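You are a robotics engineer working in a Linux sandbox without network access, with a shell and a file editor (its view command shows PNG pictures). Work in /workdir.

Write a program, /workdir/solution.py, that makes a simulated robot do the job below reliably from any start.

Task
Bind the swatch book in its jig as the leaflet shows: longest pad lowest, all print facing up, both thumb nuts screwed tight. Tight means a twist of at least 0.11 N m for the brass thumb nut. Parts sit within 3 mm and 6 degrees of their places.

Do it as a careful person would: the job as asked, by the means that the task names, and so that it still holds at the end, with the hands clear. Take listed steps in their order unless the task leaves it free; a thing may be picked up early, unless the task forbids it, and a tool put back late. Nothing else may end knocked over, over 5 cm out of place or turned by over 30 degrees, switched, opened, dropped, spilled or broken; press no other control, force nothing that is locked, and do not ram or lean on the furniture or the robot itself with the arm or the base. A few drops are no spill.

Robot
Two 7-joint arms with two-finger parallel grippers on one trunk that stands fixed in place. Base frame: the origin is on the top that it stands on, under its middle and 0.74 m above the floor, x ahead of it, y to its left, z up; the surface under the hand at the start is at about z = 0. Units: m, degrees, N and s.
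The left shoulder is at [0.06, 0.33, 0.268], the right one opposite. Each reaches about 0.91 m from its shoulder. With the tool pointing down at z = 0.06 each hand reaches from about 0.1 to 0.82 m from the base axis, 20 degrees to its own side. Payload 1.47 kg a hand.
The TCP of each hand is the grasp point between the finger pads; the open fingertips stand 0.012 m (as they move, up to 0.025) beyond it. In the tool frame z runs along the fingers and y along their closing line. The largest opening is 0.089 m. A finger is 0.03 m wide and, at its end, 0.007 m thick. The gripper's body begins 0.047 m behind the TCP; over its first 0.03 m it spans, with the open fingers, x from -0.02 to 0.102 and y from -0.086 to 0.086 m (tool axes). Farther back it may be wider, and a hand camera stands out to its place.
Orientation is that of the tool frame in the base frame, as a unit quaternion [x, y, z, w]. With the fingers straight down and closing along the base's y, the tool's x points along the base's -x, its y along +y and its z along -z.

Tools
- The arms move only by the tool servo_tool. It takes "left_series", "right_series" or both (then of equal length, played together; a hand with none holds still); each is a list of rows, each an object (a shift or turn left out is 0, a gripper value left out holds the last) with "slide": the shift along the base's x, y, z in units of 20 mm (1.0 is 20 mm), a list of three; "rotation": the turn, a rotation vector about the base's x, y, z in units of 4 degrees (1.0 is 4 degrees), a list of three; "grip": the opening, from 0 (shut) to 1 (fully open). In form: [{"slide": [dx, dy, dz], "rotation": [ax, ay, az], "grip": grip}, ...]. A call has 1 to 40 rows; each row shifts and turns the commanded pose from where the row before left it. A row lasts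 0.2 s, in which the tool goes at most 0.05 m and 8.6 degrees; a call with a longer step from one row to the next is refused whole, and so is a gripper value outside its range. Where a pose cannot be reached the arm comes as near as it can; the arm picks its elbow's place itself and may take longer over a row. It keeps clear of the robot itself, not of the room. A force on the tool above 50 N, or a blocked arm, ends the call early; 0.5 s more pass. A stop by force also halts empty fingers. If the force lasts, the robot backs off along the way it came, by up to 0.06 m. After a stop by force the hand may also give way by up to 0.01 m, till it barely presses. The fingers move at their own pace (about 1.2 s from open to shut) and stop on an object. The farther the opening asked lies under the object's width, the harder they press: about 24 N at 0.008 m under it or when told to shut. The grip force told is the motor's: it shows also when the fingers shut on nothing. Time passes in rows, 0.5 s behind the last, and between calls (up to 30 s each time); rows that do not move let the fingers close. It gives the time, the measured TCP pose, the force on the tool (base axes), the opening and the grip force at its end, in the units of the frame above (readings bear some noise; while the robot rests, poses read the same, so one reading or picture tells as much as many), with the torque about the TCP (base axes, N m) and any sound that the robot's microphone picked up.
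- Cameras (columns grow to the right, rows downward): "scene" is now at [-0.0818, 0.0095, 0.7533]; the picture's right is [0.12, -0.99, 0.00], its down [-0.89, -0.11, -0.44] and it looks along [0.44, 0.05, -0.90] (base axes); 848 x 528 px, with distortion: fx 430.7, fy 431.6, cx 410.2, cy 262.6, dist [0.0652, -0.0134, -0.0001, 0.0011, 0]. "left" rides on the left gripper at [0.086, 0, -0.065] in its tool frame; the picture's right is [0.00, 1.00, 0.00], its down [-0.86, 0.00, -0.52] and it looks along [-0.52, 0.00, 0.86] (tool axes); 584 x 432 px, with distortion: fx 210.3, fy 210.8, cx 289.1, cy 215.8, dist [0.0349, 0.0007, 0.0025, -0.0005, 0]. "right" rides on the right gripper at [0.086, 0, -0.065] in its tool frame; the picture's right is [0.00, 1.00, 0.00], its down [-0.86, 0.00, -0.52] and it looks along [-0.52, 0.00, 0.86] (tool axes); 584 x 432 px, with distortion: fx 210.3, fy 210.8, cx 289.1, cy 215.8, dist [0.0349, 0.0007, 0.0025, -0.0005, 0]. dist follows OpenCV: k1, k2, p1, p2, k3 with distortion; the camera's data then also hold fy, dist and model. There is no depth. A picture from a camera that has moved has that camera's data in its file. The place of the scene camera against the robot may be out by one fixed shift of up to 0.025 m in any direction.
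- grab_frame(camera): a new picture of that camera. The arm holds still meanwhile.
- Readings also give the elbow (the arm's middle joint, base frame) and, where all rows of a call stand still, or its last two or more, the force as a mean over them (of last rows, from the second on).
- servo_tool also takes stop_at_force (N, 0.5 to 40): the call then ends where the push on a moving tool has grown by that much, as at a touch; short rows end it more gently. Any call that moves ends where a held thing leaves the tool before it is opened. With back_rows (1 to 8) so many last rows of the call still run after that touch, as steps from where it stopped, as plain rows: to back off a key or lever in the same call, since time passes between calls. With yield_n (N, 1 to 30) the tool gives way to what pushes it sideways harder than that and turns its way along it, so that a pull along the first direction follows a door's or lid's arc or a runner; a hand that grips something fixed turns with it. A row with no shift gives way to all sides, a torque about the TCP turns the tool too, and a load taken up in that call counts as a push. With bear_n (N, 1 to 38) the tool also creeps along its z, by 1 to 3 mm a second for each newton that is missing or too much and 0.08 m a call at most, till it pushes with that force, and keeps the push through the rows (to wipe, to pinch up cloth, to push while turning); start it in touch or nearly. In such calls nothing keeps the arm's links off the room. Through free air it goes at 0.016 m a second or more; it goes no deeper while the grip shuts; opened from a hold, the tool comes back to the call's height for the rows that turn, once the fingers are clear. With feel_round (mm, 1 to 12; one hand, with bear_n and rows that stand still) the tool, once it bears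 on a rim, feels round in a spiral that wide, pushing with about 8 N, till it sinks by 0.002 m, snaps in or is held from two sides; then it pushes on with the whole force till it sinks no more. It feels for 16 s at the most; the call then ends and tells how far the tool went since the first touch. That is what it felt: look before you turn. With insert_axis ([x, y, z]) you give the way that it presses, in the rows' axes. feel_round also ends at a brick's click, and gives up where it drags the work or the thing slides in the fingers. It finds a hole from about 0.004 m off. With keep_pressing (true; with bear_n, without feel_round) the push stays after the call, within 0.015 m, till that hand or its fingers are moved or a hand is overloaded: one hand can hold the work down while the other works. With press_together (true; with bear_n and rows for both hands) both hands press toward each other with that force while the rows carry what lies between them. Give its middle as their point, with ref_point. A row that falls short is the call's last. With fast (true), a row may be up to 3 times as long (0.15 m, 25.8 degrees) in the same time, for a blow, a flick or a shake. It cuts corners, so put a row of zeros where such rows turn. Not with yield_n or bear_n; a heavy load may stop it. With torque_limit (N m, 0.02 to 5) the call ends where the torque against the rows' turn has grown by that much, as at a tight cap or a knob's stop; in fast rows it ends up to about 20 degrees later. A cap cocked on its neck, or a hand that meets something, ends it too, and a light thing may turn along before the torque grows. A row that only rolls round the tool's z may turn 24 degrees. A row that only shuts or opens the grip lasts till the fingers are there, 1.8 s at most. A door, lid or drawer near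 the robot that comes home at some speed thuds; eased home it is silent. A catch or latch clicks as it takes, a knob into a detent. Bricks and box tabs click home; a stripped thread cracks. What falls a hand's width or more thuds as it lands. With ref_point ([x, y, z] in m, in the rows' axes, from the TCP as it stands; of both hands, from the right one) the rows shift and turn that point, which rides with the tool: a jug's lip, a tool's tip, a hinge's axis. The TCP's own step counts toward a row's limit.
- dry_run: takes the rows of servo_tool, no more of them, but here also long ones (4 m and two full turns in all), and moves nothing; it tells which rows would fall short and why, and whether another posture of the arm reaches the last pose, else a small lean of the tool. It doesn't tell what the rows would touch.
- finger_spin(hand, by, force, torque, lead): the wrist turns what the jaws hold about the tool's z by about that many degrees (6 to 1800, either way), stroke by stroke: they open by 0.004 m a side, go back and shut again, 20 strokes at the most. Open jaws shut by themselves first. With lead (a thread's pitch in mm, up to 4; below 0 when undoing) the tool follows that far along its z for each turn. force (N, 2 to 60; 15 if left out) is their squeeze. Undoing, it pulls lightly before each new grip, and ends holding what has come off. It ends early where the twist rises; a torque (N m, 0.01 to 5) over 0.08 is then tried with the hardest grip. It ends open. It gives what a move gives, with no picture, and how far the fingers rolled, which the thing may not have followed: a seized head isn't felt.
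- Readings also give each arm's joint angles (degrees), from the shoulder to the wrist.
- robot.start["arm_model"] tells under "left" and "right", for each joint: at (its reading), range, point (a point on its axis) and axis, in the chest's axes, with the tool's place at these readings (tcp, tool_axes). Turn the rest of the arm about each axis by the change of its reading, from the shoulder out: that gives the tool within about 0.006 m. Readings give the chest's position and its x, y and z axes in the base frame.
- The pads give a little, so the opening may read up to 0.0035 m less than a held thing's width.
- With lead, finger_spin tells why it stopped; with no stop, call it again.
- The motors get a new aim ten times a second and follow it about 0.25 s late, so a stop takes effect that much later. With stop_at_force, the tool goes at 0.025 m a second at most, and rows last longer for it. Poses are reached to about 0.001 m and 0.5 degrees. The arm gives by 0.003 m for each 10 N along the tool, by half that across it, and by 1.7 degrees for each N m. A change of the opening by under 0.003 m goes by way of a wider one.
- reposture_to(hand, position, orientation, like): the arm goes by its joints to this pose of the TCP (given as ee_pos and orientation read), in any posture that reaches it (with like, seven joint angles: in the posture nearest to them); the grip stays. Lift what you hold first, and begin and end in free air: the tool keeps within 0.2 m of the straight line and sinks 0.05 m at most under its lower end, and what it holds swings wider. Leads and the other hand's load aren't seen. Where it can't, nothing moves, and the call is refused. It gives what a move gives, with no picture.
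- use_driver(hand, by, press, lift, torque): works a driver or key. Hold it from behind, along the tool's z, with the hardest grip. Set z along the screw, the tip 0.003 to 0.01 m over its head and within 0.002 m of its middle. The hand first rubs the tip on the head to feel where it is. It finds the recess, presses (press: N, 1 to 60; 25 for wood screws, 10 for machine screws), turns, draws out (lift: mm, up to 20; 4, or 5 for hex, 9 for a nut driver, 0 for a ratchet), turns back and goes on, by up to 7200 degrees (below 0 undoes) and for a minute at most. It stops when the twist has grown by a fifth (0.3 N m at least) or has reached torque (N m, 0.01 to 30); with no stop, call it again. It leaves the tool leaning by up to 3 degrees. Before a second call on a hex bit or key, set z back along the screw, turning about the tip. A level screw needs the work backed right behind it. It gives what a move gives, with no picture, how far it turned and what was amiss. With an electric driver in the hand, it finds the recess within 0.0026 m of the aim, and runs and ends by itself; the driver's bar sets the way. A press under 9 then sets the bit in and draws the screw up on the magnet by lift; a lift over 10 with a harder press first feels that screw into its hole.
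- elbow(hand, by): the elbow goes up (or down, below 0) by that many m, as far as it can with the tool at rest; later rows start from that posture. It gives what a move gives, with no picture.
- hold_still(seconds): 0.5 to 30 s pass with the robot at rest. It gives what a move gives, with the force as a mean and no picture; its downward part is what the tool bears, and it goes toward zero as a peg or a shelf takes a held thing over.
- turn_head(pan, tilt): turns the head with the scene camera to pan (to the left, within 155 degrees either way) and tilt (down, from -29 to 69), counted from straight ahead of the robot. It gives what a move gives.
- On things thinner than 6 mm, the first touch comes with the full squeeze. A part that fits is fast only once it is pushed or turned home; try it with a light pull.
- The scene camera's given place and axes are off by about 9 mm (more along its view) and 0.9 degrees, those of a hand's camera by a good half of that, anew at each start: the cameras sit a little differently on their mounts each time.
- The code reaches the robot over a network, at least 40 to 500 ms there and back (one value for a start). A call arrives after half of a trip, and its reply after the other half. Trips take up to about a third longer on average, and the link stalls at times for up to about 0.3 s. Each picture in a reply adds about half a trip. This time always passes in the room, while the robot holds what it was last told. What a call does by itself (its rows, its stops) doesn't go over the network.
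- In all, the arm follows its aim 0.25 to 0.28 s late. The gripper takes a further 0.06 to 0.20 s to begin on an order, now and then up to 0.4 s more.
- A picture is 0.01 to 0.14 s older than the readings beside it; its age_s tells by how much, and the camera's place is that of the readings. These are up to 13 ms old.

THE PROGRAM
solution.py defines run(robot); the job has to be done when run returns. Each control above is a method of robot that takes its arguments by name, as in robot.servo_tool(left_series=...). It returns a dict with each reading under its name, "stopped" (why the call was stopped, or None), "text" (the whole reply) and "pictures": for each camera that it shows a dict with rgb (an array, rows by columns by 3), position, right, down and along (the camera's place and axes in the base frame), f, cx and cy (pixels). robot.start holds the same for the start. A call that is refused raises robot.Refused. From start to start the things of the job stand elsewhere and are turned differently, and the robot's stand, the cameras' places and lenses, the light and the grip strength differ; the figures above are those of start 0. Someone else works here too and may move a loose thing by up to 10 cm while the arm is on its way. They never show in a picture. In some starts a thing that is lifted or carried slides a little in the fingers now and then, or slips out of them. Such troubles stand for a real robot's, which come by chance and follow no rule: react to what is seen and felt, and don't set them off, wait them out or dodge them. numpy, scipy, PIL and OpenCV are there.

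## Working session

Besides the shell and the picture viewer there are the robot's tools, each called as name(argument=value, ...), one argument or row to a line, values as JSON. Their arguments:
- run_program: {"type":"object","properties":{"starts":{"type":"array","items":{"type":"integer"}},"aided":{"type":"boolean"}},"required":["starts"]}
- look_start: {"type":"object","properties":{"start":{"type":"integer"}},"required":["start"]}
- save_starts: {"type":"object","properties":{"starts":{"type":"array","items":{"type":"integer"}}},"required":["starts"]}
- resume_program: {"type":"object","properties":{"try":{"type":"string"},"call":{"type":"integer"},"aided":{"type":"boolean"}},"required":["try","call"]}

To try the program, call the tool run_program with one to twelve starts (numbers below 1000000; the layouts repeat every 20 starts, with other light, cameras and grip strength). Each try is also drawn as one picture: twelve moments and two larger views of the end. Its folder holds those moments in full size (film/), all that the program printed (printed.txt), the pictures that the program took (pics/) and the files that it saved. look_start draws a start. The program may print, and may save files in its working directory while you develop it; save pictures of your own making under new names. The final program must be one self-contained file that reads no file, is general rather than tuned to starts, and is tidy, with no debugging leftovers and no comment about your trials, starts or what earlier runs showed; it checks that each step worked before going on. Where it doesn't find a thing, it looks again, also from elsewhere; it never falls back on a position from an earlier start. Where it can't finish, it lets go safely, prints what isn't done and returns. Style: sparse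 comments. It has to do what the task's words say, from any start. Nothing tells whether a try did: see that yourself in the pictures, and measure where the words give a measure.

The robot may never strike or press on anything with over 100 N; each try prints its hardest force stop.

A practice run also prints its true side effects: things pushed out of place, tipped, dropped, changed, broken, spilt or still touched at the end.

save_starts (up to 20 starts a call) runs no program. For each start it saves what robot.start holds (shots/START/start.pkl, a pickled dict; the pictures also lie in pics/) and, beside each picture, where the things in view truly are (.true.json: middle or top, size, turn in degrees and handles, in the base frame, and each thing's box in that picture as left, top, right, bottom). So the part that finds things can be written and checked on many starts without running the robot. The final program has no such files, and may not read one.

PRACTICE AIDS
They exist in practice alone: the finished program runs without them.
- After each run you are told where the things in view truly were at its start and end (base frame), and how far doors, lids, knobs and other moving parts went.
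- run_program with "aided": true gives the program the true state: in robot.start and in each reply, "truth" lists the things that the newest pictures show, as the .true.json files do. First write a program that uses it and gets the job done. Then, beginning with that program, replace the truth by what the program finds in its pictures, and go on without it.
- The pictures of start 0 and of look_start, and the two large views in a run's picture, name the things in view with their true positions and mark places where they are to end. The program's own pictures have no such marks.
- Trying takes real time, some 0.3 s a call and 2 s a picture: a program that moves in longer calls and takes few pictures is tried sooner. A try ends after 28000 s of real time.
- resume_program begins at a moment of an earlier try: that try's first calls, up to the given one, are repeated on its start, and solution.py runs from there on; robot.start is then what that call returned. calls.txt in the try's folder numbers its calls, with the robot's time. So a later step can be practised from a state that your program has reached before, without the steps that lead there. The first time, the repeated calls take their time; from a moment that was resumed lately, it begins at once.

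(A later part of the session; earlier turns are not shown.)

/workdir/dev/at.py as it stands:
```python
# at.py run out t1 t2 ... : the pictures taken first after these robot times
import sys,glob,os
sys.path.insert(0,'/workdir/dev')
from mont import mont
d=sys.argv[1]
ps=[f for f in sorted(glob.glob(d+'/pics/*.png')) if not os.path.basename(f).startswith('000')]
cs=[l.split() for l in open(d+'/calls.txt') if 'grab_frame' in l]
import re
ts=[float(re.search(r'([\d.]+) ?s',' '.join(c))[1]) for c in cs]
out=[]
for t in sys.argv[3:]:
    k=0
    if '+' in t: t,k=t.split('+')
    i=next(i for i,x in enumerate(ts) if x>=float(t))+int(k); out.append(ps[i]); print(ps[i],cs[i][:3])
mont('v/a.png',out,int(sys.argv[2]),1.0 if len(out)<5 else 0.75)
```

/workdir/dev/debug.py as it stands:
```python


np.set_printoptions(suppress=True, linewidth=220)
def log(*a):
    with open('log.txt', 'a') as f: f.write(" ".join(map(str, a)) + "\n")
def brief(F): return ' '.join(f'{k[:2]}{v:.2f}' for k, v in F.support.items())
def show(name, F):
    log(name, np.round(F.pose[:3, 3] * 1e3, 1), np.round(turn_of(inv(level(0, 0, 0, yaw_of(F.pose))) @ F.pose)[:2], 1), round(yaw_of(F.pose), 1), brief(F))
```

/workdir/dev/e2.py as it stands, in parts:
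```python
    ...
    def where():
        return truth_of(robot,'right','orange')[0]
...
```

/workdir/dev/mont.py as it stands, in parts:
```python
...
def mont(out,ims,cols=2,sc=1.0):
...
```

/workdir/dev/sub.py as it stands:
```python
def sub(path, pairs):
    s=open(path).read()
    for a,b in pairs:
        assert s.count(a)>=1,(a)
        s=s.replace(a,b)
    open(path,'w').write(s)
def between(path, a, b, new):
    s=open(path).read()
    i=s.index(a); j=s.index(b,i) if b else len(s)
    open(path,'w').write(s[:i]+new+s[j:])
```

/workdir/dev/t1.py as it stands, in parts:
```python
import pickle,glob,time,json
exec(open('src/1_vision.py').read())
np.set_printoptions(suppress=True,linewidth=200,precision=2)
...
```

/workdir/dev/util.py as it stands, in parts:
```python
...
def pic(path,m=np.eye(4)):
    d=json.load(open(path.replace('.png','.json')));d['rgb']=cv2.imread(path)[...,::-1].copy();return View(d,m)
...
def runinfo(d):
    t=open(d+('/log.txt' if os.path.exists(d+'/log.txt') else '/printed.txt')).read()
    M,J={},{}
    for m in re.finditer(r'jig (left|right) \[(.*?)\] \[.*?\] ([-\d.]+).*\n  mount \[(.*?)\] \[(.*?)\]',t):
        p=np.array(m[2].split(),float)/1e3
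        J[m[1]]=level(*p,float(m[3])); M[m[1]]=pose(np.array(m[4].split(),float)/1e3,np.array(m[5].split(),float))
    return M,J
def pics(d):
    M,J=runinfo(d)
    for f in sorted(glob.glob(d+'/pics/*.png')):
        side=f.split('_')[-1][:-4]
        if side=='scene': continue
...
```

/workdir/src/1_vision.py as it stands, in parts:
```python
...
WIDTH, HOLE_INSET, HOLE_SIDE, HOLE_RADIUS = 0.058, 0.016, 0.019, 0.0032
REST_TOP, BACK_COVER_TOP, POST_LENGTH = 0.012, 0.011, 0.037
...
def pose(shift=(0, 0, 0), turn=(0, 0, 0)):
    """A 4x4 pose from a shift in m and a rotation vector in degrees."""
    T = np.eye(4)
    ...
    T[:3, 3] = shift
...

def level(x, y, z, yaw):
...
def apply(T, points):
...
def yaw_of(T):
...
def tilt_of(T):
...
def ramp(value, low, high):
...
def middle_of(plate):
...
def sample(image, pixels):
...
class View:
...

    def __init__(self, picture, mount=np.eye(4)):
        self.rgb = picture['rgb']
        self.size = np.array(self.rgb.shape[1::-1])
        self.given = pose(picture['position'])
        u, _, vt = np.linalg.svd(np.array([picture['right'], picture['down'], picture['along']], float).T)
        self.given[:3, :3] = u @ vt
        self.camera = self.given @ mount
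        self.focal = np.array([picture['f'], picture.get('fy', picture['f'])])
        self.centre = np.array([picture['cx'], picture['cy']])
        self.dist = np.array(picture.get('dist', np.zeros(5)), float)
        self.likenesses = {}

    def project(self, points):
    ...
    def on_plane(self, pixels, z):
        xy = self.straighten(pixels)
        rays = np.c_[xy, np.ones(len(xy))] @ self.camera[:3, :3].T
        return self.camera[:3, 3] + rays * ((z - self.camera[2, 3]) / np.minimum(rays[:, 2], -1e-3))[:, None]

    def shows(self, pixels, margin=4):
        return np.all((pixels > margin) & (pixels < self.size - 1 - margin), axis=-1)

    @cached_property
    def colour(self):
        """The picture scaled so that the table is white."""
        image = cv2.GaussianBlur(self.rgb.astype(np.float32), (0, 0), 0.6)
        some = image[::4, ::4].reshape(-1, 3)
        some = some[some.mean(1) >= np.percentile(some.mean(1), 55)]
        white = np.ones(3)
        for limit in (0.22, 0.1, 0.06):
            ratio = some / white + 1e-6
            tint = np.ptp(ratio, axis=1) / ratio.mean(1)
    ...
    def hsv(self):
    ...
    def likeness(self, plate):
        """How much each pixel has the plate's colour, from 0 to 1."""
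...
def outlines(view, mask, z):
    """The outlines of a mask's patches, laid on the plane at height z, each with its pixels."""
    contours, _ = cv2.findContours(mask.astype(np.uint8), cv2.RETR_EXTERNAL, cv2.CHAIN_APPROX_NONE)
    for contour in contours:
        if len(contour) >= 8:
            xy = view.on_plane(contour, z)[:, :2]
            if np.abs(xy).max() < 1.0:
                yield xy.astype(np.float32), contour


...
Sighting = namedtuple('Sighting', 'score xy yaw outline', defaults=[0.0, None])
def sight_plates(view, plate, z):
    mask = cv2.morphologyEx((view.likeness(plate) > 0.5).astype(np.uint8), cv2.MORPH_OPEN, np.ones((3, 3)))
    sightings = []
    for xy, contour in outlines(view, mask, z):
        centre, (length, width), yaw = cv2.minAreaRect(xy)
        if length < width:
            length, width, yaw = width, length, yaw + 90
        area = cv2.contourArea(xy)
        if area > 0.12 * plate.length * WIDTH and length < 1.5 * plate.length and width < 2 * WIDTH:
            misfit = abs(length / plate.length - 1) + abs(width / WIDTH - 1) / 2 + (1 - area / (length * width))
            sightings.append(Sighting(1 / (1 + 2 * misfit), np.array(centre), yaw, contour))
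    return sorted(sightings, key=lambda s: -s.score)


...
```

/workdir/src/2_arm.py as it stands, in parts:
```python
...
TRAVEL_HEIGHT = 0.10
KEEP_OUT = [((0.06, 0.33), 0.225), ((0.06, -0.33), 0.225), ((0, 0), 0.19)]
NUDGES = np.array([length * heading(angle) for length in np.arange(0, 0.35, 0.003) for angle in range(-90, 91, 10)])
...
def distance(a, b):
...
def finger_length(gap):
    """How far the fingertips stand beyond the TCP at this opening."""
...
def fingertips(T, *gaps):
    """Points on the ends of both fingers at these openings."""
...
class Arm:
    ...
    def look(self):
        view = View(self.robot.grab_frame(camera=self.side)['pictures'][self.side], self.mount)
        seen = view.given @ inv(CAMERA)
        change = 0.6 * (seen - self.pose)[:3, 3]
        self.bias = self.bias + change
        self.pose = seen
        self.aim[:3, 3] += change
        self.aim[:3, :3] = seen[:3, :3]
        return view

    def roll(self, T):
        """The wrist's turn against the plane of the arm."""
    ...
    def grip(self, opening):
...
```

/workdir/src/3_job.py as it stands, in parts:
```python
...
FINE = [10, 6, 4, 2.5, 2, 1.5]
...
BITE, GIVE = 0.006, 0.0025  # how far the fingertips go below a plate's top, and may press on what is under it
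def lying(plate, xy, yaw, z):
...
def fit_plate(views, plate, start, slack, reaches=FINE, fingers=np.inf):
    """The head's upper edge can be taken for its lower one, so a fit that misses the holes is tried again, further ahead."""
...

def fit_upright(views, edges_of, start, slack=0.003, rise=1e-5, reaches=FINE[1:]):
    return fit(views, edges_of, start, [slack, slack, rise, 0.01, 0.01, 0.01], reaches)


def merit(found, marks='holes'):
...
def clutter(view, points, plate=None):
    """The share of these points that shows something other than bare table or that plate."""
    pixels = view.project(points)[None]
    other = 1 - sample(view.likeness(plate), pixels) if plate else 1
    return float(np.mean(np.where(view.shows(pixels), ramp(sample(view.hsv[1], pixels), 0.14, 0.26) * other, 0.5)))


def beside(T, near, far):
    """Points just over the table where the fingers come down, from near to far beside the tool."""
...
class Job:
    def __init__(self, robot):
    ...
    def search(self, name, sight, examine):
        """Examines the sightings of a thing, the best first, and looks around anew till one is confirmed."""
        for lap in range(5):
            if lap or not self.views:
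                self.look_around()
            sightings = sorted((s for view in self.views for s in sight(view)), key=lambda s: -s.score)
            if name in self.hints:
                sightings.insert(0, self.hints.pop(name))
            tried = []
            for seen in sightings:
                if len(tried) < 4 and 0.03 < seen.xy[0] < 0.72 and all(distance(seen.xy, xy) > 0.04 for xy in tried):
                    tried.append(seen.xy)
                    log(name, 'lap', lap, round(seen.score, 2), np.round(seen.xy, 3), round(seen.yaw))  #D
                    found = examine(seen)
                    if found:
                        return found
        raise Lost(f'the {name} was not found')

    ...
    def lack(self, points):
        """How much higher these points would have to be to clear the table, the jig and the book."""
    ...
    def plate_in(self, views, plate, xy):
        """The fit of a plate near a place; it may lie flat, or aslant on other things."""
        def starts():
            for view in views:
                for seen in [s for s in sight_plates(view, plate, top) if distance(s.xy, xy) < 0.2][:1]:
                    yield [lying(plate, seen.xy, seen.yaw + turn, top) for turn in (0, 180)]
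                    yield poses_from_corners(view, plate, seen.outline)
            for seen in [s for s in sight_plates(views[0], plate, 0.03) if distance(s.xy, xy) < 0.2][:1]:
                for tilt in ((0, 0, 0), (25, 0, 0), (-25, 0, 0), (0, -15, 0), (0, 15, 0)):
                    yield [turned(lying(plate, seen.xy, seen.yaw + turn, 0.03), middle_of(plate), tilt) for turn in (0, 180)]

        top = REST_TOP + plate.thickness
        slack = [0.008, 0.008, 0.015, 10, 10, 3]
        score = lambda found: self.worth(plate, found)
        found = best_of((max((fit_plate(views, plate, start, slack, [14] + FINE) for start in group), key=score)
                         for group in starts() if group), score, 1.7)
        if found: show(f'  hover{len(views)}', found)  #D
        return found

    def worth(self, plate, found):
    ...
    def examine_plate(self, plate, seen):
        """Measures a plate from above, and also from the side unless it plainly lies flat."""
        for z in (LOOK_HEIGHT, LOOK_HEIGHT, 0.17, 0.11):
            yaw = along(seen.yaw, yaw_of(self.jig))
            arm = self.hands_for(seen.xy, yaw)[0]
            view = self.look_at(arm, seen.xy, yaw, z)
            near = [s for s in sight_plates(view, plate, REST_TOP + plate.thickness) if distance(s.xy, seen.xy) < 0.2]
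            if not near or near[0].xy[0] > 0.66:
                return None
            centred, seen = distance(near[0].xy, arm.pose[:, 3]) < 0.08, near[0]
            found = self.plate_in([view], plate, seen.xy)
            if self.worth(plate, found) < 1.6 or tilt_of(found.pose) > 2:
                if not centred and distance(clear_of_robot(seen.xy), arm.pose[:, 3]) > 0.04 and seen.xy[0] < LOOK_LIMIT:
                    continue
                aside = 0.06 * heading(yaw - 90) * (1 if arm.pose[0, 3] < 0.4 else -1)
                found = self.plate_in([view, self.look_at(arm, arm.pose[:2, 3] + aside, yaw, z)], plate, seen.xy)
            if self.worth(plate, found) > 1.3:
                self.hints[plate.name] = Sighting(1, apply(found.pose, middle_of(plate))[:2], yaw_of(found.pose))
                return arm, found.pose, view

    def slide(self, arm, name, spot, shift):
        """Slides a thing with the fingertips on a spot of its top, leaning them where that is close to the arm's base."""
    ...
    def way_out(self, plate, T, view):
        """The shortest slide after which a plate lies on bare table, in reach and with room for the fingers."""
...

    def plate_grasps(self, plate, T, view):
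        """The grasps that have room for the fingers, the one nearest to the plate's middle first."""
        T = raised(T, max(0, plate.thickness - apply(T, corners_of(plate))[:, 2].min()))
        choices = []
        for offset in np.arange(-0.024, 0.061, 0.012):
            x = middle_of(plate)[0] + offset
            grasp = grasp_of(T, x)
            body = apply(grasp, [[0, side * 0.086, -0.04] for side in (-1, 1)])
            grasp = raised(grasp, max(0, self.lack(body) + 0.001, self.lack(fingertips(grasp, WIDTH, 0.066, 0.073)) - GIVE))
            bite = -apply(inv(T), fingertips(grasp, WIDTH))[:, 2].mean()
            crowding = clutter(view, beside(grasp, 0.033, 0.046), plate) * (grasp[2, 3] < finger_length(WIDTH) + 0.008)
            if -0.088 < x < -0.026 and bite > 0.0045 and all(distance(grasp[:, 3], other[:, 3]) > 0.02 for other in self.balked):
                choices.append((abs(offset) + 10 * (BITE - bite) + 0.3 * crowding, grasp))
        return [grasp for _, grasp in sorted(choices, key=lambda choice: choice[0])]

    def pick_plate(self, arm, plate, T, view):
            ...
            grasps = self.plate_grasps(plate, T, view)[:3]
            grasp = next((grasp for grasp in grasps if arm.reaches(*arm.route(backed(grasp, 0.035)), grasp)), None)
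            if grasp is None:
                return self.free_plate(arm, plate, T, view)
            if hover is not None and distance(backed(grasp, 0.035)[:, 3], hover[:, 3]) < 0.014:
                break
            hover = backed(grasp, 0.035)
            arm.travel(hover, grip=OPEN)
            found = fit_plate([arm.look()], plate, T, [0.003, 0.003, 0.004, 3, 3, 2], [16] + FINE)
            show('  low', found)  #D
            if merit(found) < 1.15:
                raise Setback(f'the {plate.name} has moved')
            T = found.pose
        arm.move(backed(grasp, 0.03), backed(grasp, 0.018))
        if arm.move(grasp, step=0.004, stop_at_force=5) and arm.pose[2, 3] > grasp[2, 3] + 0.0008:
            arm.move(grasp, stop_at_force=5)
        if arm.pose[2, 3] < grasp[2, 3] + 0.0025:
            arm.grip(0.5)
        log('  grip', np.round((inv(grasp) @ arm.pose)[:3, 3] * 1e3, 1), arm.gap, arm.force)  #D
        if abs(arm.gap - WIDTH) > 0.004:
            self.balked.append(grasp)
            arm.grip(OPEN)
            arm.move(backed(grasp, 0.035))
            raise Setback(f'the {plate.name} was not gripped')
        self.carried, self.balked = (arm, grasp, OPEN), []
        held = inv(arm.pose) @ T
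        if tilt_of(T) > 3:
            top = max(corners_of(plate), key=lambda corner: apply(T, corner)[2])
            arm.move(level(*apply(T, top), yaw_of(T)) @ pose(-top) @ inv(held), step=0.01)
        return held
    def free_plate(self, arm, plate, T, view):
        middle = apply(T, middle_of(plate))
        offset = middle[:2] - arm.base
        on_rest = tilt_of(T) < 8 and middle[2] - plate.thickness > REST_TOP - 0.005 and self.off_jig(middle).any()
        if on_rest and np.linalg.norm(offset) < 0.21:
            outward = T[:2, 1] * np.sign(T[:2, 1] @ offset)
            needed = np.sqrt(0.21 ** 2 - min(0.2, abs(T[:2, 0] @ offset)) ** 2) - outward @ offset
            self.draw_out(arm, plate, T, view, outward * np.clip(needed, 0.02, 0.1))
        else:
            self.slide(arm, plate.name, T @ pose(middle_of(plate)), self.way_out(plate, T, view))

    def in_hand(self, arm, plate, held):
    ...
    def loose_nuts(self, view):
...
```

View /workdir/start0/pics/000_scene.png

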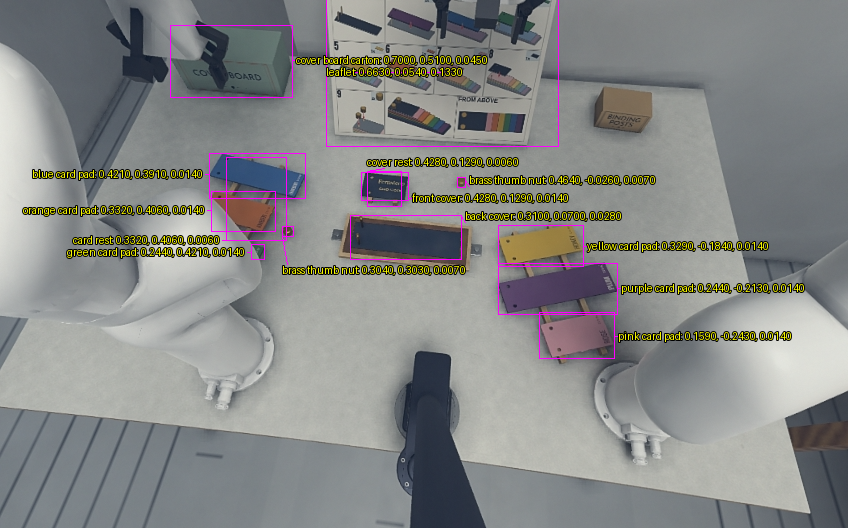

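```bash
cd /workdir && tail -60 runs/029_start13/log.txt | cut -c1-170; ls runs/029_start13/pics | tail -45 | tr '\n' ' '; cat dev/mont.py
```

```text
  hover1 [ 601.4 -116.9   30. ] [24.   0.3] 87.7 he0.33 ho0.30 si0.95 ta0.22
  hover2 [ 604.2 -180.3   31.2] [-3.2 -0.7] -92.8 he0.19 ho0.28 si0.74 ta0.33
  hover1 [ 608.8 -118.3   19.1] [17.4  2.3] 86.5 he0.56 ho0.38 si0.95 ta0.22
  hover2 [ 607.  -116.9   22.5] [17.9 -0.1] 87.8 he0.25 ho0.23 si0.76 ta0.11
  hover1 [ 601.8 -114.5   25.2] [30.1 -1.9] 89.0 he0.33 ho0.38 si0.95 ta0.17
  hover2 [ 607.9 -116.5   25.2] [12.1  1.3] 87.0 he0.53 ho0.25 si0.74 ta0.25
  hover1 [ 612.4 -123.8   16.9] [9.5 0.7] 87.3 he0.39 ho0.33 si0.95 ta0.11
  hover2 [ 607.1 -117.7   25.2] [13.   1.4] 86.7 he0.29 ho0.21 si0.77 ta0.19
front cover lap 2 0.34 [0.669 0.009] 70
  hover1 [602.6 -17.3  56.2] [ 33.1 -27.9] -119.7 he0.11 ho0.23 si0.87 ta1.00
  hover2 [620.1  31.8  46.5] [ -3.7 -12.1] 79.8 he0.48 ho0.24 si0.73 ta0.25
  hover1 [633.3  21.9  13.7] [ 2.8 -1.4] 74.4 he0.17 ho0.42 si0.70 ta0.33
  hover2 [609.8 -28.9  26. ] [-10.6  11.5] -100.4 he0.28 ho0.25 si0.74 ta0.18
  hover1 [622.1  24.5  21.6] [23.6  0.2] 74.9 he0.33 ho0.45 si0.75 ta0.39
  hover2 [608.9 -31.9  29.3] [-4.7 11.7] -100.3 he0.31 ho0.28 si0.69 ta0.22
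  hover1 [612.5 -22.5  30.3] [-0.4 13.1] -99.2 he0.17 ho0.17 si0.78 ta1.00
  hover2 [607.9  17.4  27.6] [37.8  9. ] 54.0 he0.45 ho0.68 si0.59 ta0.42
front cover lap 2 0.33 [0.16  0.532] 25
  hover1 [194.2 542.5  52.4] [35.  -9.1] 2.4 he0.44 ho0.23 si0.82 ta0.28
  hover2 [137.5 526.4  28.4] [-33.9   8.9] -164.4 he0.17 ho0.24 si0.28 ta0.22
  hover1 [185.2 537.9  16.6] [  8.9 -15.4] 13.1 he0.28 ho0.20 si0.23 ta0.11
  hover2 [185.8 539.1  13. ] [  4.  -11.9] 11.6 he0.25 ho0.10 si0.33 ta0.14
front cover lap 2 0.31 [ 0.035 -0.923] 31
  hover1 [  32.7 -813.2   29.5] [21.4 -0. ] -179.9 he0.00 ho0.20 si0.53 ta0.08
front cover lap 3 0.39 [ 0.638 -0.141] 81
  hover1 [ 599.2 -116.4   32.8] [27.6  1.2] 87.2 he0.39 ho0.42 si0.93 ta0.17
  hover2 [ 605.5 -121.4   20.2] [23.9 -0.8] 88.2 he0.31 ho0.21 si0.73 ta0.22
  hover1 [ 608.8 -117.9   19.6] [16.6  2.3] 86.5 he0.44 ho0.38 si0.95 ta0.22
  hover2 [ 606.5 -117.2   23.5] [17.6  0.2] 87.6 he0.36 ho0.20 si0.76 ta0.14
  hover1 [ 601.2 -113.8   25.9] [30.2 -0.5] 88.2 he0.22 ho0.57 si0.95 ta0.22
  hover2 [ 604.6 -115.9   18.9] [28.2 -0.5] 88.0 he0.36 ho0.28 si0.77 ta0.17
  hover1 [ 580.3 -144.8   13.3] [31.4 -0.5] 143.9 he0.28 ho0.28 si0.50 ta1.00
  hover2 [ 631.1 -187.6   10.7] [14.9 -1.3] -93.8 he0.08 ho0.07 si0.50 ta0.31
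front cover lap 3 0.35 [0.669 0.009] 70
  hover1 [603.9 -17.4  52.6] [ 34.6 -27.6] -119.1 he0.28 ho0.25 si0.87 ta1.00
  hover2 [619.6  29.   35.1] [ 15.8 -11.3] 79.3 he0.28 ho0.35 si0.67 ta0.28
  hover1 [633.6  20.   11.6] [ 3.3 -0.3] 74.1 he0.28 ho0.33 si0.65 ta0.39
  hover2 [609.6 -31.9  25. ] [-11.1  11.9] -100.2 he0.25 ho0.31 si0.71 ta0.23
  hover1 [620.4  26.1  26.8] [24.2 -2.6] 75.9 he0.39 ho0.47 si0.83 ta0.17
  hover2 [621.1  26.4  39.3] [ 4.2 -9.2] 77.8 he0.28 ho0.34 si0.69 ta0.19
  hover1 [612.1 -22.3  30.4] [-1.3 13.1] -99.3 he0.11 ho0.17 si0.78 ta1.00
  hover2 [611.7 -21.3  31.5] [-1.9 13. ] -99.4 he0.19 ho0.21 si0.85 ta1.00
front cover lap 3 0.33 [ 0.363 -0.106] 91
front cover lap 4 0.39 [ 0.637 -0.142] 90
  hover1 [ 612.3 -121.4   13.6] [14.9  2.4] 86.3 he0.28 ho0.53 si0.95 ta0.17
  hover2 [ 607.1 -119.6   22.4] [17.8 -0.1] 87.8 he0.33 ho0.24 si0.76 ta0.19
  hover1 [ 611.3 -119.6   14.2] [16.4  2.4] 86.5 he0.44 ho0.45 si0.97 ta0.22
  hover2 [ 606.3 -116.5   22.8] [18.5 -0.8] 88.4 he0.33 ho0.24 si0.78 ta0.11
  hover1 [ 605.6 -116.2   17.7] [27.8 -0.1] 87.9 he0.28 ho0.47 si0.95 ta0.22
  hover2 [ 607.8 -116.6   26.4] [11.2  0.9] 87.3 he0.31 ho0.25 si0.73 ta0.22
  hover1 [ 586.5 -131.8    2.9] [-3.4  5.5] 170.0 he0.44 ho0.20 si0.33 ta0.11
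  hover2 [ 631.6 -187.6   11.4] [15.5 -1.2] -93.6 he0.11 ho0.06 si0.49 ta0.29
front cover lap 4 0.35 [0.669 0.009] 70
  hover1 [604.5 -14.5  52.6] [ 37.1 -27.2] -119.7 he0.22 ho0.30 si0.87 ta1.00
  hover2 [607.6 -33.5  32. ] [ 3.3 11.1] -101.3 he0.22 ho0.26 si0.68 ta0.09
front cover lap 4 0.34 [ 0.363 -0.108] 87
front cover lap 4 0.33 [ 0.031 -0.924] 26
    SHORT right [ 0.031 -0.924  0.13 ] [ 0.001   0.0042 -0.0011] [-53.2, 39.8, -50.8, 93.4, 33.6, 63.3, -138.9]
  hover1 [  97.6 -815.3   19.2] [-1.6 -1.5] -0.8 he0.08 ho0.10 si0.58 ta0.06
SETBACK the front cover was not found
480_right.png 482_right.json 482_right.png 484_right.json 484_right.png 486_right.json 486_right.png 488_right.json 488_right.png 490_right.json 490_right.png 493_scene.json 493_scene.png 496_left.json 496_left.png 500_right.json 500_right.png 502_right.json 502_right.png 504_right.json 504_right.png 506_right.json 506_right.png 508_right.json 508_right.png 510_right.json 510_right.png 512_right.json 512_right.png 515_right.json 515_right.png 517_right.json 517_right.png 522_left.json 522_left.png 524_left.json 524_left.png 529_right.json 529_right.png 531_right.json 531_right.png 533_right.json 533_right.png 538_right.json 538_right.png import sys,cv2,numpy as np
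def mont(out,ims,cols=2,sc=1.0):
    ims=[cv2.imread(i) if isinstance(i,str) else i for i in ims]
    ims=[cv2.resize(i,None,fx=sc,fy=sc,interpolation=cv2.INTER_CUBIC if sc>1 else cv2.INTER_AREA) for i in ims]
    H=max(i.shape[0] for i in ims);W=max(i.shape[1] for i in ims)
    rows=-(-len(ims)//cols)
    o=np.zeros((rows*H,cols*W,3),np.uint8)
    for k,i in enumerate(ims):
        if i.ndim==2:i=np.dstack([i]*3)
        o[k//cols*H:k//cols*H+i.shape[0],k%cols*W:k%cols*W+i.shape[1]]=i
    cv2.imwrite(out,o)
if __name__=='__main__':
    mont(sys.argv[1],sys.argv[4:],int(sys.argv[2]),float(sys.argv[3]))
```

```bash
cd /workdir && grep -n -A32 "DROP front cover" runs/029_start13/log.txt | cut -c1-150 | head -60; grep -c . runs/029_start13/calls.txt
```

```text
489
```

```bash
cd /workdir && grep -n -E "SETBACK|DROP|front cover lap|slide" runs/029_start13/log.txt | cut -c1-150 | head -40; awk '/front cover lap/{f=1} f' runs/029_start13/log.txt | head -50 | cut -c1-150
```

```text
73:SETBACK the orange pad slipped out of the fingers
106:front cover lap 0 0.68 [ 0.434 -0.16 ] 108
111:SETBACK the front cover slipped out of the fingers
112:front cover lap 0 1 [ 0.352 -0.1  ] 96
115:  slide front cover [ 0.365 -0.111  0.019] [0.046 0.039]
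119:front cover lap 0 1 [ 0.411 -0.072] 91
120:front cover lap 0 0.68 [ 0.434 -0.16 ] 108
129:front cover lap 0 0.6 [ 0.309 -0.176] 90
131:front cover lap 0 0.39 [ 0.637 -0.141] 88
140:front cover lap 1 0.48 [ 0.365 -0.112] 91
141:front cover lap 1 0.44 [ 0.617 -0.144] 88
150:front cover lap 1 0.38 [0.648 0.013] 68
153:front cover lap 1 0.32 [ 0.035 -0.923] 23
155:front cover lap 2 0.39 [ 0.638 -0.141] 83
164:front cover lap 2 0.34 [0.669 0.009] 70
173:front cover lap 2 0.33 [0.16  0.532] 25
178:front cover lap 2 0.31 [ 0.035 -0.923] 31
180:front cover lap 3 0.39 [ 0.638 -0.141] 81
189:front cover lap 3 0.35 [0.669 0.009] 70
198:front cover lap 3 0.33 [ 0.363 -0.106] 91
199:front cover lap 4 0.39 [ 0.637 -0.142] 90
208:front cover lap 4 0.35 [0.669 0.009] 70
211:front cover lap 4 0.34 [ 0.363 -0.108] 87
212:front cover lap 4 0.33 [ 0.031 -0.924] 26
215:SETBACK the front cover was not found
front cover lap 0 0.68 [ 0.434 -0.16 ] 108
  hover1 [ 423.3 -134.2   14.5] [ 0.5 -0. ] 108.9 he1.00 ho0.93 si0.85 ta1.00
  low [ 423.3 -134.2   14.8] [-0.1 -0.2] 109.1 he1.00 ho0.85 si0.88 ta1.00
  grip [0.6 0.2 0.6] 0.0578 [-0.6  0.   0.9]
    right 332.3 [ 0.3517 -0.0991  0.1005] [-0.2 -0.1 -0.8] ['stopped in row 10 (right hand): the held thing left the tool; the commanded pose is now t
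SETBACK the front cover slipped out of the fingers
front cover lap 0 1 [ 0.352 -0.1  ] 96
  hover1 [364.5 -81.8  19.1] [35.5 -0.4] 90.3 he0.50 ho0.82 si0.88 ta1.00
  hover2 [364.5 -81.5  19.3] [35.3 -0.3] 90.7 he0.58 ho0.88 si0.91 ta1.00
  slide front cover [ 0.365 -0.111  0.019] [0.046 0.039]
    right 343.6 [ 0.3651 -0.1094  0.0459] [ 0.7 -0.3  0.5] ['stopped in row 10 (right hand): the force on the tool changed by as much as was asked; th
    SHORT right [ 0.411 -0.071  0.045] [ 0.0003 -0.0009 -0.0207] [37.6, 15.7, -1.2, 135.9, 0.6, 28.3, -55.0]
  dragged 0 [-0.6 -1.8  3.3]
front cover lap 0 1 [ 0.411 -0.072] 91
front cover lap 0 0.68 [ 0.434 -0.16 ] 108
  hover1 [ 615.4 -179.9   25.8] [ 8.8 -2.8] -95.8 he0.11 ho0.33 si1.00 ta1.00
  hover2 [ 608.  -114.4   33.7] [-5.1  0.9] 86.4 he0.89 ho0.43 si0.83 ta0.28
  hover1 [ 605.8 -116.9   23.7] [18.7  2.4] 86.5 he0.33 ho0.35 si0.95 ta0.17
  hover2 [ 606.2 -117.2   23.2] [18.5  1.2] 87.2 he0.42 ho0.28 si0.74 ta0.11
  hover1 [ 604.2 -114.9   20.2] [28.8 -0.8] 88.3 he0.28 ho0.50 si0.95 ta0.22
  hover2 [ 608.4 -116.1   25.2] [10.6  1.7] 86.6 he0.36 ho0.20 si0.74 ta0.17
  hover1 [ 588.4 -147.2   23.6] [-0.5 -3.2] 141.8 he0.06 ho0.25 si0.48 ta0.11
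  hover2 [ 628.3 -186.5   12.6] [13.2  0.4] -91.6 he0.11 ho0.09 si0.47 ta0.25
front cover lap 0 0.6 [ 0.309 -0.176] 90
  hover1 [364.8 -80.7  18.7] [35.3 -0. ] 90.4 he1.00 ho0.82 si0.97 ta1.00
front cover lap 0 0.39 [ 0.637 -0.141] 88
  hover1 [ 612.7 -122.4   11.9] [15.8  3.2] 86.0 he0.28 ho0.42 si0.93 ta0.17
  hover2 [ 607.8 -119.4   20.6] [18.3  2.1] 86.4 he0.31 ho0.25 si0.75 ta0.22
  hover1 [ 610.9 -119.7   15.3] [15.7  3.1] 86.0 he0.44 ho0.35 si0.95 ta0.06
  hover2 [ 606.2 -116.4   23.4] [17.9 -0.4] 88.1 he0.36 ho0.23 si0.78 ta0.19
  hover1 [ 599.9 -119.6   28.1] [31.1  3.1] 86.5 he0.22 ho0.40 si0.98 ta0.17
  hover2 [ 607.4 -116.4   25.7] [11.4  0.9] 87.3 he0.44 ho0.19 si0.74 ta0.14
  hover1 [ 612.5 -120.9   16.8] [9.5 1.3] 87.0 he0.22 ho0.40 si0.95 ta0.11
  hover2 [ 606.3 -118.4   26.1] [13.  0.] 87.9 he0.28 ho0.19 si0.78 ta0.14
front cover lap 1 0.48 [ 0.365 -0.112] 91
front cover lap 1 0.44 [ 0.617 -0.144] 88
  hover1 [ 609.5 -119.3   17.8] [16.8  3. ] 86.1 he0.33 ho0.38 si0.93 ta0.17
  hover2 [ 607.  -119.1   22.2] [18.5 -0.6] 88.2 he0.36 ho0.19 si0.77 ta0.06
  hover1 [ 604.8 -115.6   25.7] [19.7  1.3] 87.3 he0.33 ho0.33 si0.97 ta0.17
  hover2 [ 607.2 -116.9   21.9] [18.5 -0.1] 88.0 he0.31 ho0.17 si0.78 ta0.17
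  hover1 [ 602.6 -114.5   23.2] [30.4  0.7] 87.6 he0.33 ho0.40 si0.95 ta0.17
  hover2 [ 607.5 -118.6   26.2] [11.2 -0.6] 88.2 he0.28 ho0.29 si0.75 ta0.17
  hover1 [ 610.6 -120.1   20.7] [9.8 2.1] 86.4 he0.39 ho0.38 si0.97 ta0.22
  hover2 [ 606.4 -121.    26.8] [12.1 -0.1] 87.9 he0.28 ho0.24 si0.74 ta0.19
front cover lap 1 0.38 [0.648 0.013] 68
  hover1 [ 589.3 -136.1   33.8] [-28.8  -6. ] 114.2 he0.28 ho0.38 si0.62 ta0.17
  hover2 [619.2  26.4  40. ] [  6.2 -11.8] 79.8 he0.31 ho0.30 si0.58 ta0.17
front cover lap 1 0.32 [ 0.035 -0.923] 23
  hover1 [ 101.3 -822.    27.2] [-0.7 -1. ] -0.5 he0.06 ho0.10 si0.65 ta0.06
front cover lap 2 0.39 [ 0.638 -0.141] 83
```

```bash
cd /workdir && python3 dev/at.py runs/029_start13 2 333 333+1 345 345+1
```

```text
runs/029_start13/pics/265_right.png ['229', '335.2', 's']
runs/029_start13/pics/267_right.png ['231', '337.3', 's']
runs/029_start13/pics/275_right.png ['239', '351.3', 's']
runs/029_start13/pics/278_right.png ['241', '353.0', 's']
```

View /workdir/v/a.png

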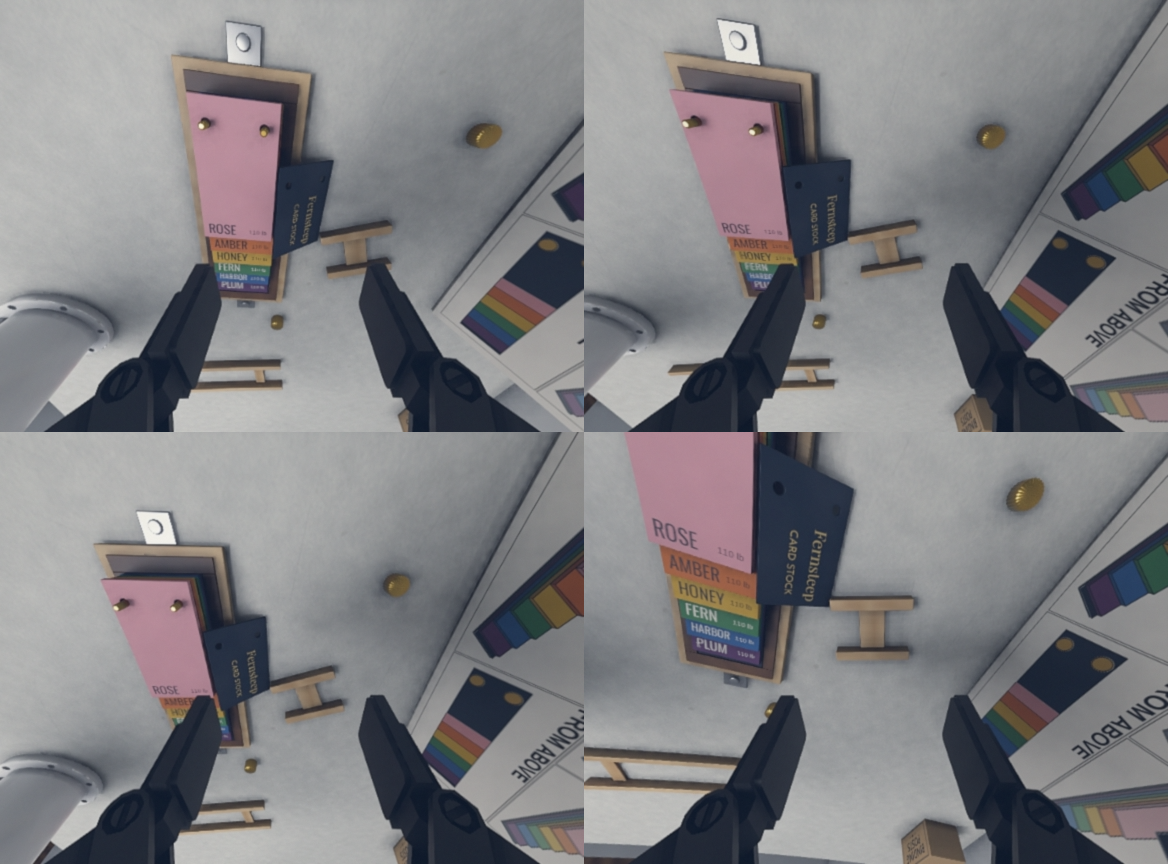

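```bash
cd /workdir && cat > dev/t7.py <<'EOF'
import sys; sys.path.insert(0,'/workdir/dev')
from util import *
def finger_boxes(gap):
    tip = finger_length(gap)
    pad = [[x, gap / 2 + y, tip - z] for x, (y, z) in product((-0.016, 0.016), ((-0.001, -0.001), (0.008, -0.001), (-0.001, 0.05), (0.022, 0.05)))]
    link = [[x, y, z] for x, (y, z) in product((-0.02, 0.022), ((gap / 2, tip - 0.04), (gap / 2 + 0.028, tip - 0.04), (0.01, -0.06), (0.075, -0.06)))]
    return [np.array(part) * [1, side, 1] for part in (pad, link) for side in (-1, 1)]
d='runs/029_start13'
M,J=runinfo(d)
P={os.path.basename(f)[:3]:(f,side,tool,m) for f,side,tool,m,j in pics(d)}
print([k for k in P if 250<int(k)<270], list(P)[-5:])
ims=[]
for k,gap in (('265',0.073),('496',0.089),('260',0.0578),('278',0.073)):
    if k not in P: k=[q for q in P if q>k][0]
    f,side,tool,m=P[k]
    v=pic(f,m); im=v.rgb[...,::-1].copy()
    for b in finger_boxes(gap):
        h=cv2.convexHull(v.project(apply(tool,b)).astype(np.int32))
        cv2.polylines(im,[h],True,(0,255,0),1)
    ims.append(im)
mont('v/a.png',ims,2)
EOF
python3 dev/t7.py
```

```text
['252', '255', '261', '265', '267'] ['524', '529', '531', '533', '538']
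```

View /workdir/v/a.png

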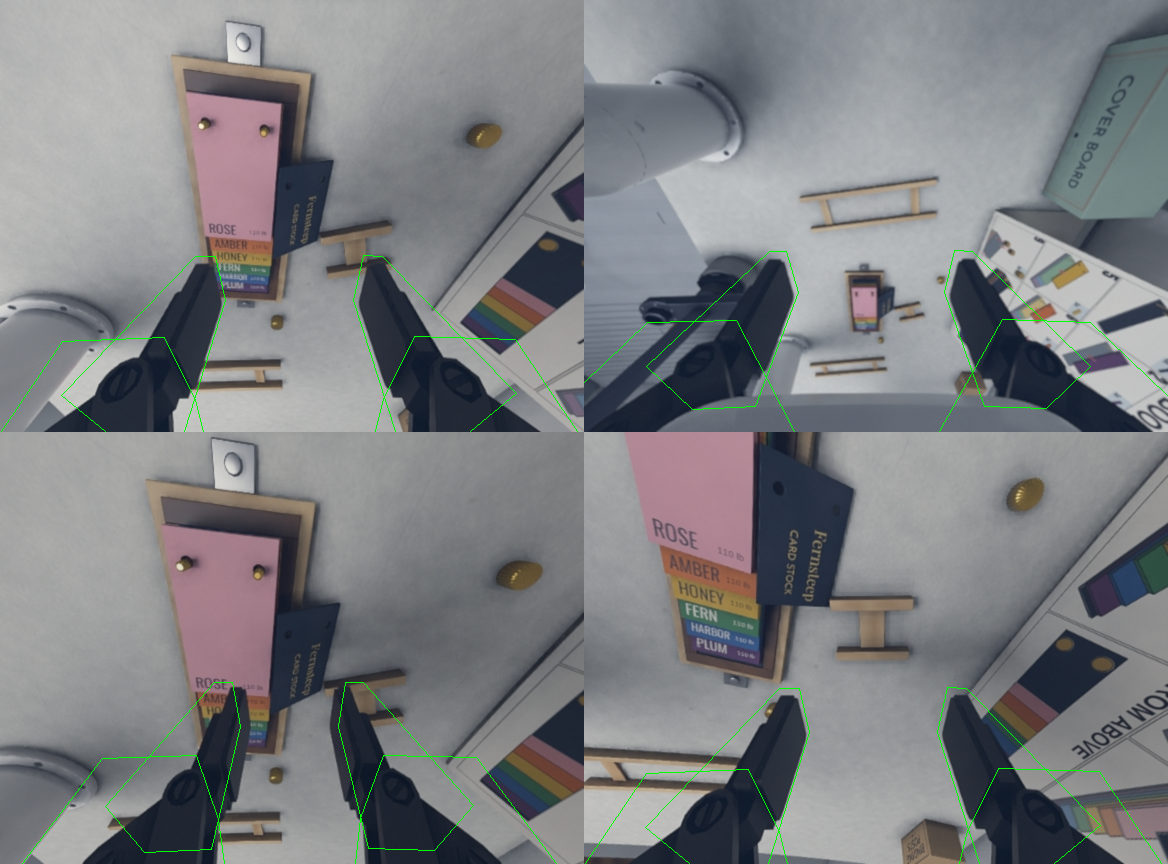

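```bash
cd /workdir && python3 - <<'EOF'
import re
s=open('dev/t7.py').read()
a=s.index('def finger_boxes'); b=s.index("d='runs")
s=s[:a]+'''def finger_boxes(gap):
    sections = [(0.014, -0.001, 0), (0.014, 0.007, 0), (0.02, -0.004, 0.075), (0.02, 0.02, 0.075)]
    return [np.array([[end * x, side * (gap / 2 + y), finger_length(gap) - z] for x, y, z in sections for end in (-1, 1)]) for side in (-1, 1)]
'''+s[b:]
open('dev/t7.py','w').write(s)
EOF
python3 dev/t7.py
```

```text
['252', '255', '261', '265', '267'] ['524', '529', '531', '533', '538']
```

View /workdir/v/a.png

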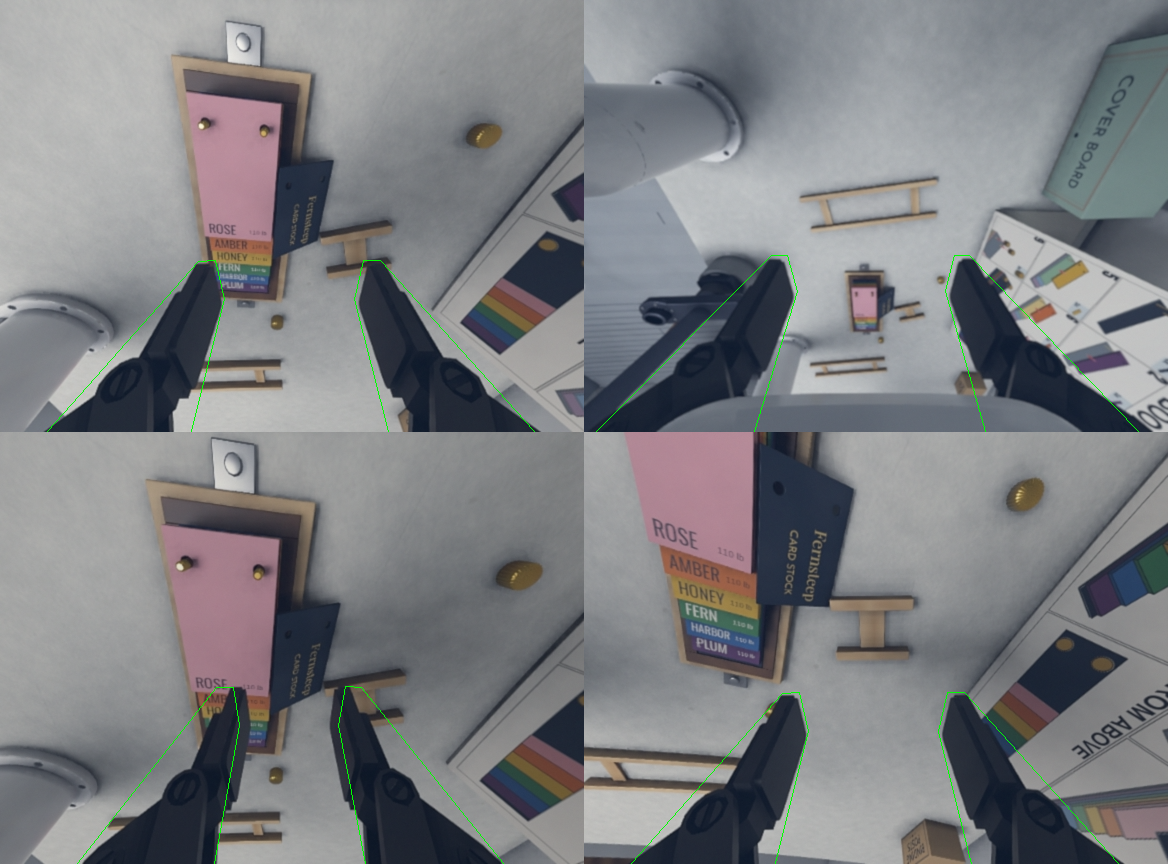

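```bash
cd /workdir && cp -r src src_v2 && python3 - <<'EOF'
import sys; sys.path.insert(0,'dev')
from sub import sub, between
sub('src/1_vision.py', [
('''    def __init__(self, picture, mount=np.eye(4)):
        self.rgb = picture['rgb']
''','''    def __init__(self, picture, mount=np.eye(4)):
        self.rgb = picture['rgb']
        self.clear = np.ones(self.rgb.shape[:2], np.uint8)
'''),
('''    @cached_property
    def colour(self):''','''    def hide(self, solid):
        cv2.fillConvexPoly(self.clear, cv2.convexHull(self.project(solid).round().astype(np.int32)), 0)

    @cached_property
    def colour(self):'''),
('''    mask = cv2.morphologyEx((view.likeness(plate) > 0.5).astype(np.uint8), cv2.MORPH_OPEN, np.ones((3, 3)))
''','''    mask = cv2.morphologyEx((view.likeness(plate) > 0.5) * view.clear, cv2.MORPH_OPEN, np.ones((3, 3)))
'''),
('''            sightings.append(Sighting(1 / (1 + 2 * misfit), np.array(centre), yaw, contour))
''','''            pictured = ramp(centre[0], 0.52, 0.6)
            sightings.append(Sighting((1 - 0.6 * pictured) / (1 + 2 * misfit), np.array(centre), yaw, contour))
'''),
('''            if np.abs(xy).max() < 1.0:
''','''            if np.abs(xy).max() < 0.85:
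'''),
])
sub('src/2_arm.py', [
('''KEEP_OUT = [''','''FINGER = np.array([[side * x, y, z] for side in (-1, 1) for x, y, z in
                   ((0.015, -0.001, 0.001), (0.015, 0.008, 0.001), (0.02, -0.004, -0.075), (0.02, 0.02, -0.075))])
KEEP_OUT = ['''),
('''        self.aim[:3, :3] = seen[:3, :3]
''','''        self.aim[:3, :3] = seen[:3, :3]
        for side in (-1, 1):
            view.hide(apply(seen, (FINGER + [0, self.gap / 2, finger_length(self.gap)]) * [1, side, 1]))
'''),
])
sub('src/3_job.py', [
('''def fit_upright(''','''def settle(views, plate, found):
    """Shadows bias a free fit, so one with the plate flat on the table or a rest is preferred where it is as good."""
    middle = apply(found.pose, middle_of(plate))
    tops = [top for top in (plate.thickness, REST_TOP + plate.thickness) if abs(top - middle[2]) < 0.007]
    flats = [fit_plate(views, plate, lying(plate, middle[:2], yaw_of(found.pose), top), [0.003, 0.003, 1e-4, 0.1, 0.1, 2], FINE[1:])
             for top in tops if tilt_of(found.pose) < 12]
    for flat in flats: show('   flat', flat)  #D
    return max(flats + [found], key=lambda one: merit(one) + 0.5 * one.support.get('head', 0) - 0.1 * (one is found))


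def fit_upright('''),
('''    return float(np.mean(np.where(view.shows(pixels), ramp(sample(view.hsv[1], pixels), 0.14, 0.26) * other, 0.5)))
''','''    seen = view.shows(pixels) & (sample(view.clear, pixels) > 0)
    return float(np.mean(np.where(seen, ramp(sample(view.hsv[1], pixels), 0.14, 0.26) * other, 0.5)))
'''),
('''0.03 < seen.xy[0] < 0.72 and''','''0.03 < seen.xy[0] < 0.66 and'''),
('''        if found: show(f'  hover{len(views)}', found)  #D
        return found
''','''        if found: show(f'  hover{len(views)}', found)  #D
        return found and settle(views, plate, found)
'''),
('''            if not near or near[0].xy[0] > 0.66:
''','''            if not near or near[0].xy[0] > 0.6:
'''),
('''            bite = -apply(inv(T), fingertips(grasp, WIDTH))[:, 2].mean()
            crowding = clutter(view, beside(grasp, 0.033, 0.046), plate) * (grasp[2, 3] < finger_length(WIDTH) + 0.008)
            if -0.088 < x < -0.026 and bite > 0.0045 and all(distance(grasp[:, 3], other[:, 3]) > 0.02 for other in self.balked):
                choices.append((abs(offset) + 10 * (BITE - bite) + 0.3 * crowding, grasp))
''','''            tips = fingertips(grasp, WIDTH, 0.066, 0.073)
            bite = -apply(inv(T), fingertips(grasp, WIDTH))[:, 2].mean()
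            crowding = clutter(view, beside(grasp, 0.033, 0.046), plate) * (grasp[2, 3] < finger_length(WIDTH) + 0.008)
            crowding += any(distance(tip, nut.xy) < 0.011 for tip, nut in product(tips, nuts))
            holds = bite > 0.0045 and bite - max(0, self.lack(tips)) > min(plate.thickness - 0.0007, 0.003)
            if -0.088 < x < -0.026 and holds and all(distance(grasp[:, 3], other[:, 3]) > 0.02 for other in self.balked):
                choices.append((abs(offset) + 10 * (BITE - bite) + 0.3 * crowding, grasp))
'''),
('''        choices = []
        for offset in np.arange(-0.024, 0.061, 0.012):
''','''        nuts = [seen for seen in self.loose_nuts(view) if seen.score > 0.6]
        choices = []
        for offset in np.arange(-0.024, 0.061, 0.012):
'''),
('''            found = fit_plate([arm.look()], plate, T, [0.003, 0.003, 0.004, 3, 3, 2], [16] + FINE)
            show('  low', found)  #D
''','''            views = [arm.look()]
            found = settle(views, plate, fit_plate(views, plate, T, [0.003, 0.003, 0.004, 3, 3, 2], [16] + FINE))
            show('  low', found)  #D
'''),
('''        if arm.pose[2, 3] < grasp[2, 3] + 0.0025:
            arm.grip(0.5)
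''','''        if arm.pose[2, 3] < grasp[2, 3] + 0.0025:
            arm.grip(0.6)
            log('  first grip', arm.gap, arm.force)  #D
            if abs(arm.gap - WIDTH) < 0.003:
                arm.grip(0.5)
'''),
('''        if abs(arm.gap - WIDTH) > 0.004:
            self.balked''','''        if abs(arm.gap - WIDTH) >= 0.003:
            self.balked'''),
('''            self.slide(arm, plate.name, T @ pose(middle_of(plate)), self.way_out(plate, T, view))
''','''            self.slide(arm, plate.name, self.purchase(plate, T), self.way_out(plate, T, view))
'''),
('''    def plate_grasps(self''','''    def purchase(self, plate, T):
        """Where shut fingertips get a hold on a plate: in its middle, or as high up its slope as they have room."""
        spots = np.array([[x, y, 0] for x, y in product(np.arange(HOLE_INSET - plate.length, HOLE_INSET + 0.001, 0.002),
                                                        np.linspace(-WIDTH / 2, WIDTH / 2, 30))])
        face, middle = apply(T, spots), apply(T, middle_of(plate))
        tips = np.array([[x, y, 0] for x, y in product(np.linspace(-0.017, 0.017, 9), np.linspace(-0.009, 0.009, 5))])
        choices = [(np.inf, level(*middle, yaw_of(T)))]
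        for point in face[::3]:
            spot = level(*point, yaw_of(T))
            spot[2, 3] = face[(abs(apply(inv(spot), face)[:, :2]) < [0.0145, 0.0065]).all(1), 2].max()
            if self.lack(apply(spot, tips)) < -0.001:
                choices.append((0.15 * distance(point, middle) - spot[2, 3], spot))
        return min(choices, key=lambda choice: choice[0])[1]

    def plate_grasps(self'''),
])
EOF
grep -n "grip \[" runs/029_start7/log.txt runs/025_start9/log.txt | head -30 | cut -c1-110
```

```text
runs/029_start7/log.txt:16:  grip [-0.6 -0.1  1.1] 0.0581 [-0.6 -0.5  1.8]
runs/029_start7/log.txt:22:  grip [ 0.2 -0.4  0.4] 0.0582 [-0.3 -0.5  0.9]
runs/029_start7/log.txt:38:  grip [-0.5 -0.1  0.7] 0.058 [-0.1 -0.3  0.2]
runs/029_start7/log.txt:51:  grip [-1.3 -1.1  0.1] 0.0582 [ 0.3 -0.4  1.4]
runs/029_start7/log.txt:66:  grip [-2.9  1.4 -4.6] 0.0462 [-4.1  3.  14.6]
runs/029_start7/log.txt:81:  grip [ 0.8  1.6 -5.9] 0.0355 [-0.1 -1.2  1.7]
runs/029_start7/log.txt:99:  grip [-1.6 -0.2 -2. ] 0.0461 [-2.7  0.   8.4]
runs/029_start7/log.txt:105:  grip [-0.6  1.3 -9.1] 0.0728 [ 1.3 -0.5  2.8]
runs/029_start7/log.txt:112:  grip [-0.8  0.5 -9.5] 0.073 [ 0.1 -0.2  0.9]
runs/029_start7/log.txt:122:  grip [ 1.7  1.5 -4.1] 0.0445 [0.3 0.4 4.4]
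runs/029_start7/log.txt:129:  grip [-0.2 -0.9 -8.3] 0.0731 [ 1.7 -0.2  2. ]
runs/029_start7/log.txt:135:  grip [ 0.5 -0.5 -0.2] 0.058 [0.5 0.3 1.3]
runs/029_start7/log.txt:146:  grip [-1.3 -0.3  0.2] 0.058 [ 0.3 -0.1  1.3]
runs/029_start7/log.txt:157:  grip [ 1.  -1.4  2.5] 0.0578 [-0.3 -0.2  0.5]
runs/029_start7/log.txt:182:  grip [-1.2  0.5  1.1] 0.0581 [-0.2  0.   0.4]
runs/029_start7/log.txt:195:  grip [0.3 0.3 1.2] 0.0581 [-0.5  1.   1. ]
runs/025_start9/log.txt:15:  grip [-0.4  0.5  0.1] 0.058 [-0.8  0.   0.9]
runs/025_start9/log.txt:26:  grip [-1.4  0.   0.6] 0.0579 [-0.1 -0.1  0.8]
runs/025_start9/log.txt:41:  grip [ 0.   0.3 -1.2] 0.058 [-0.9  0.9  0.5]
runs/025_start9/log.txt:52:  grip [-0.7 -0.4  0.6] 0.0581 [-0.1  0.   0.9]
runs/025_start9/log.txt:65:  grip [ 0.3  0.8 -0.6] 0.0581 [-0.4  0.8  1. ]
runs/025_start9/log.txt:76:  grip [0.  0.9 0.1] 0.058 [-0.1  0.   0.2]
runs/025_start9/log.txt:90:  grip [ 2.6 -0.1  0. ] 0.0579 [-0.4  0.1 -0.2]
```

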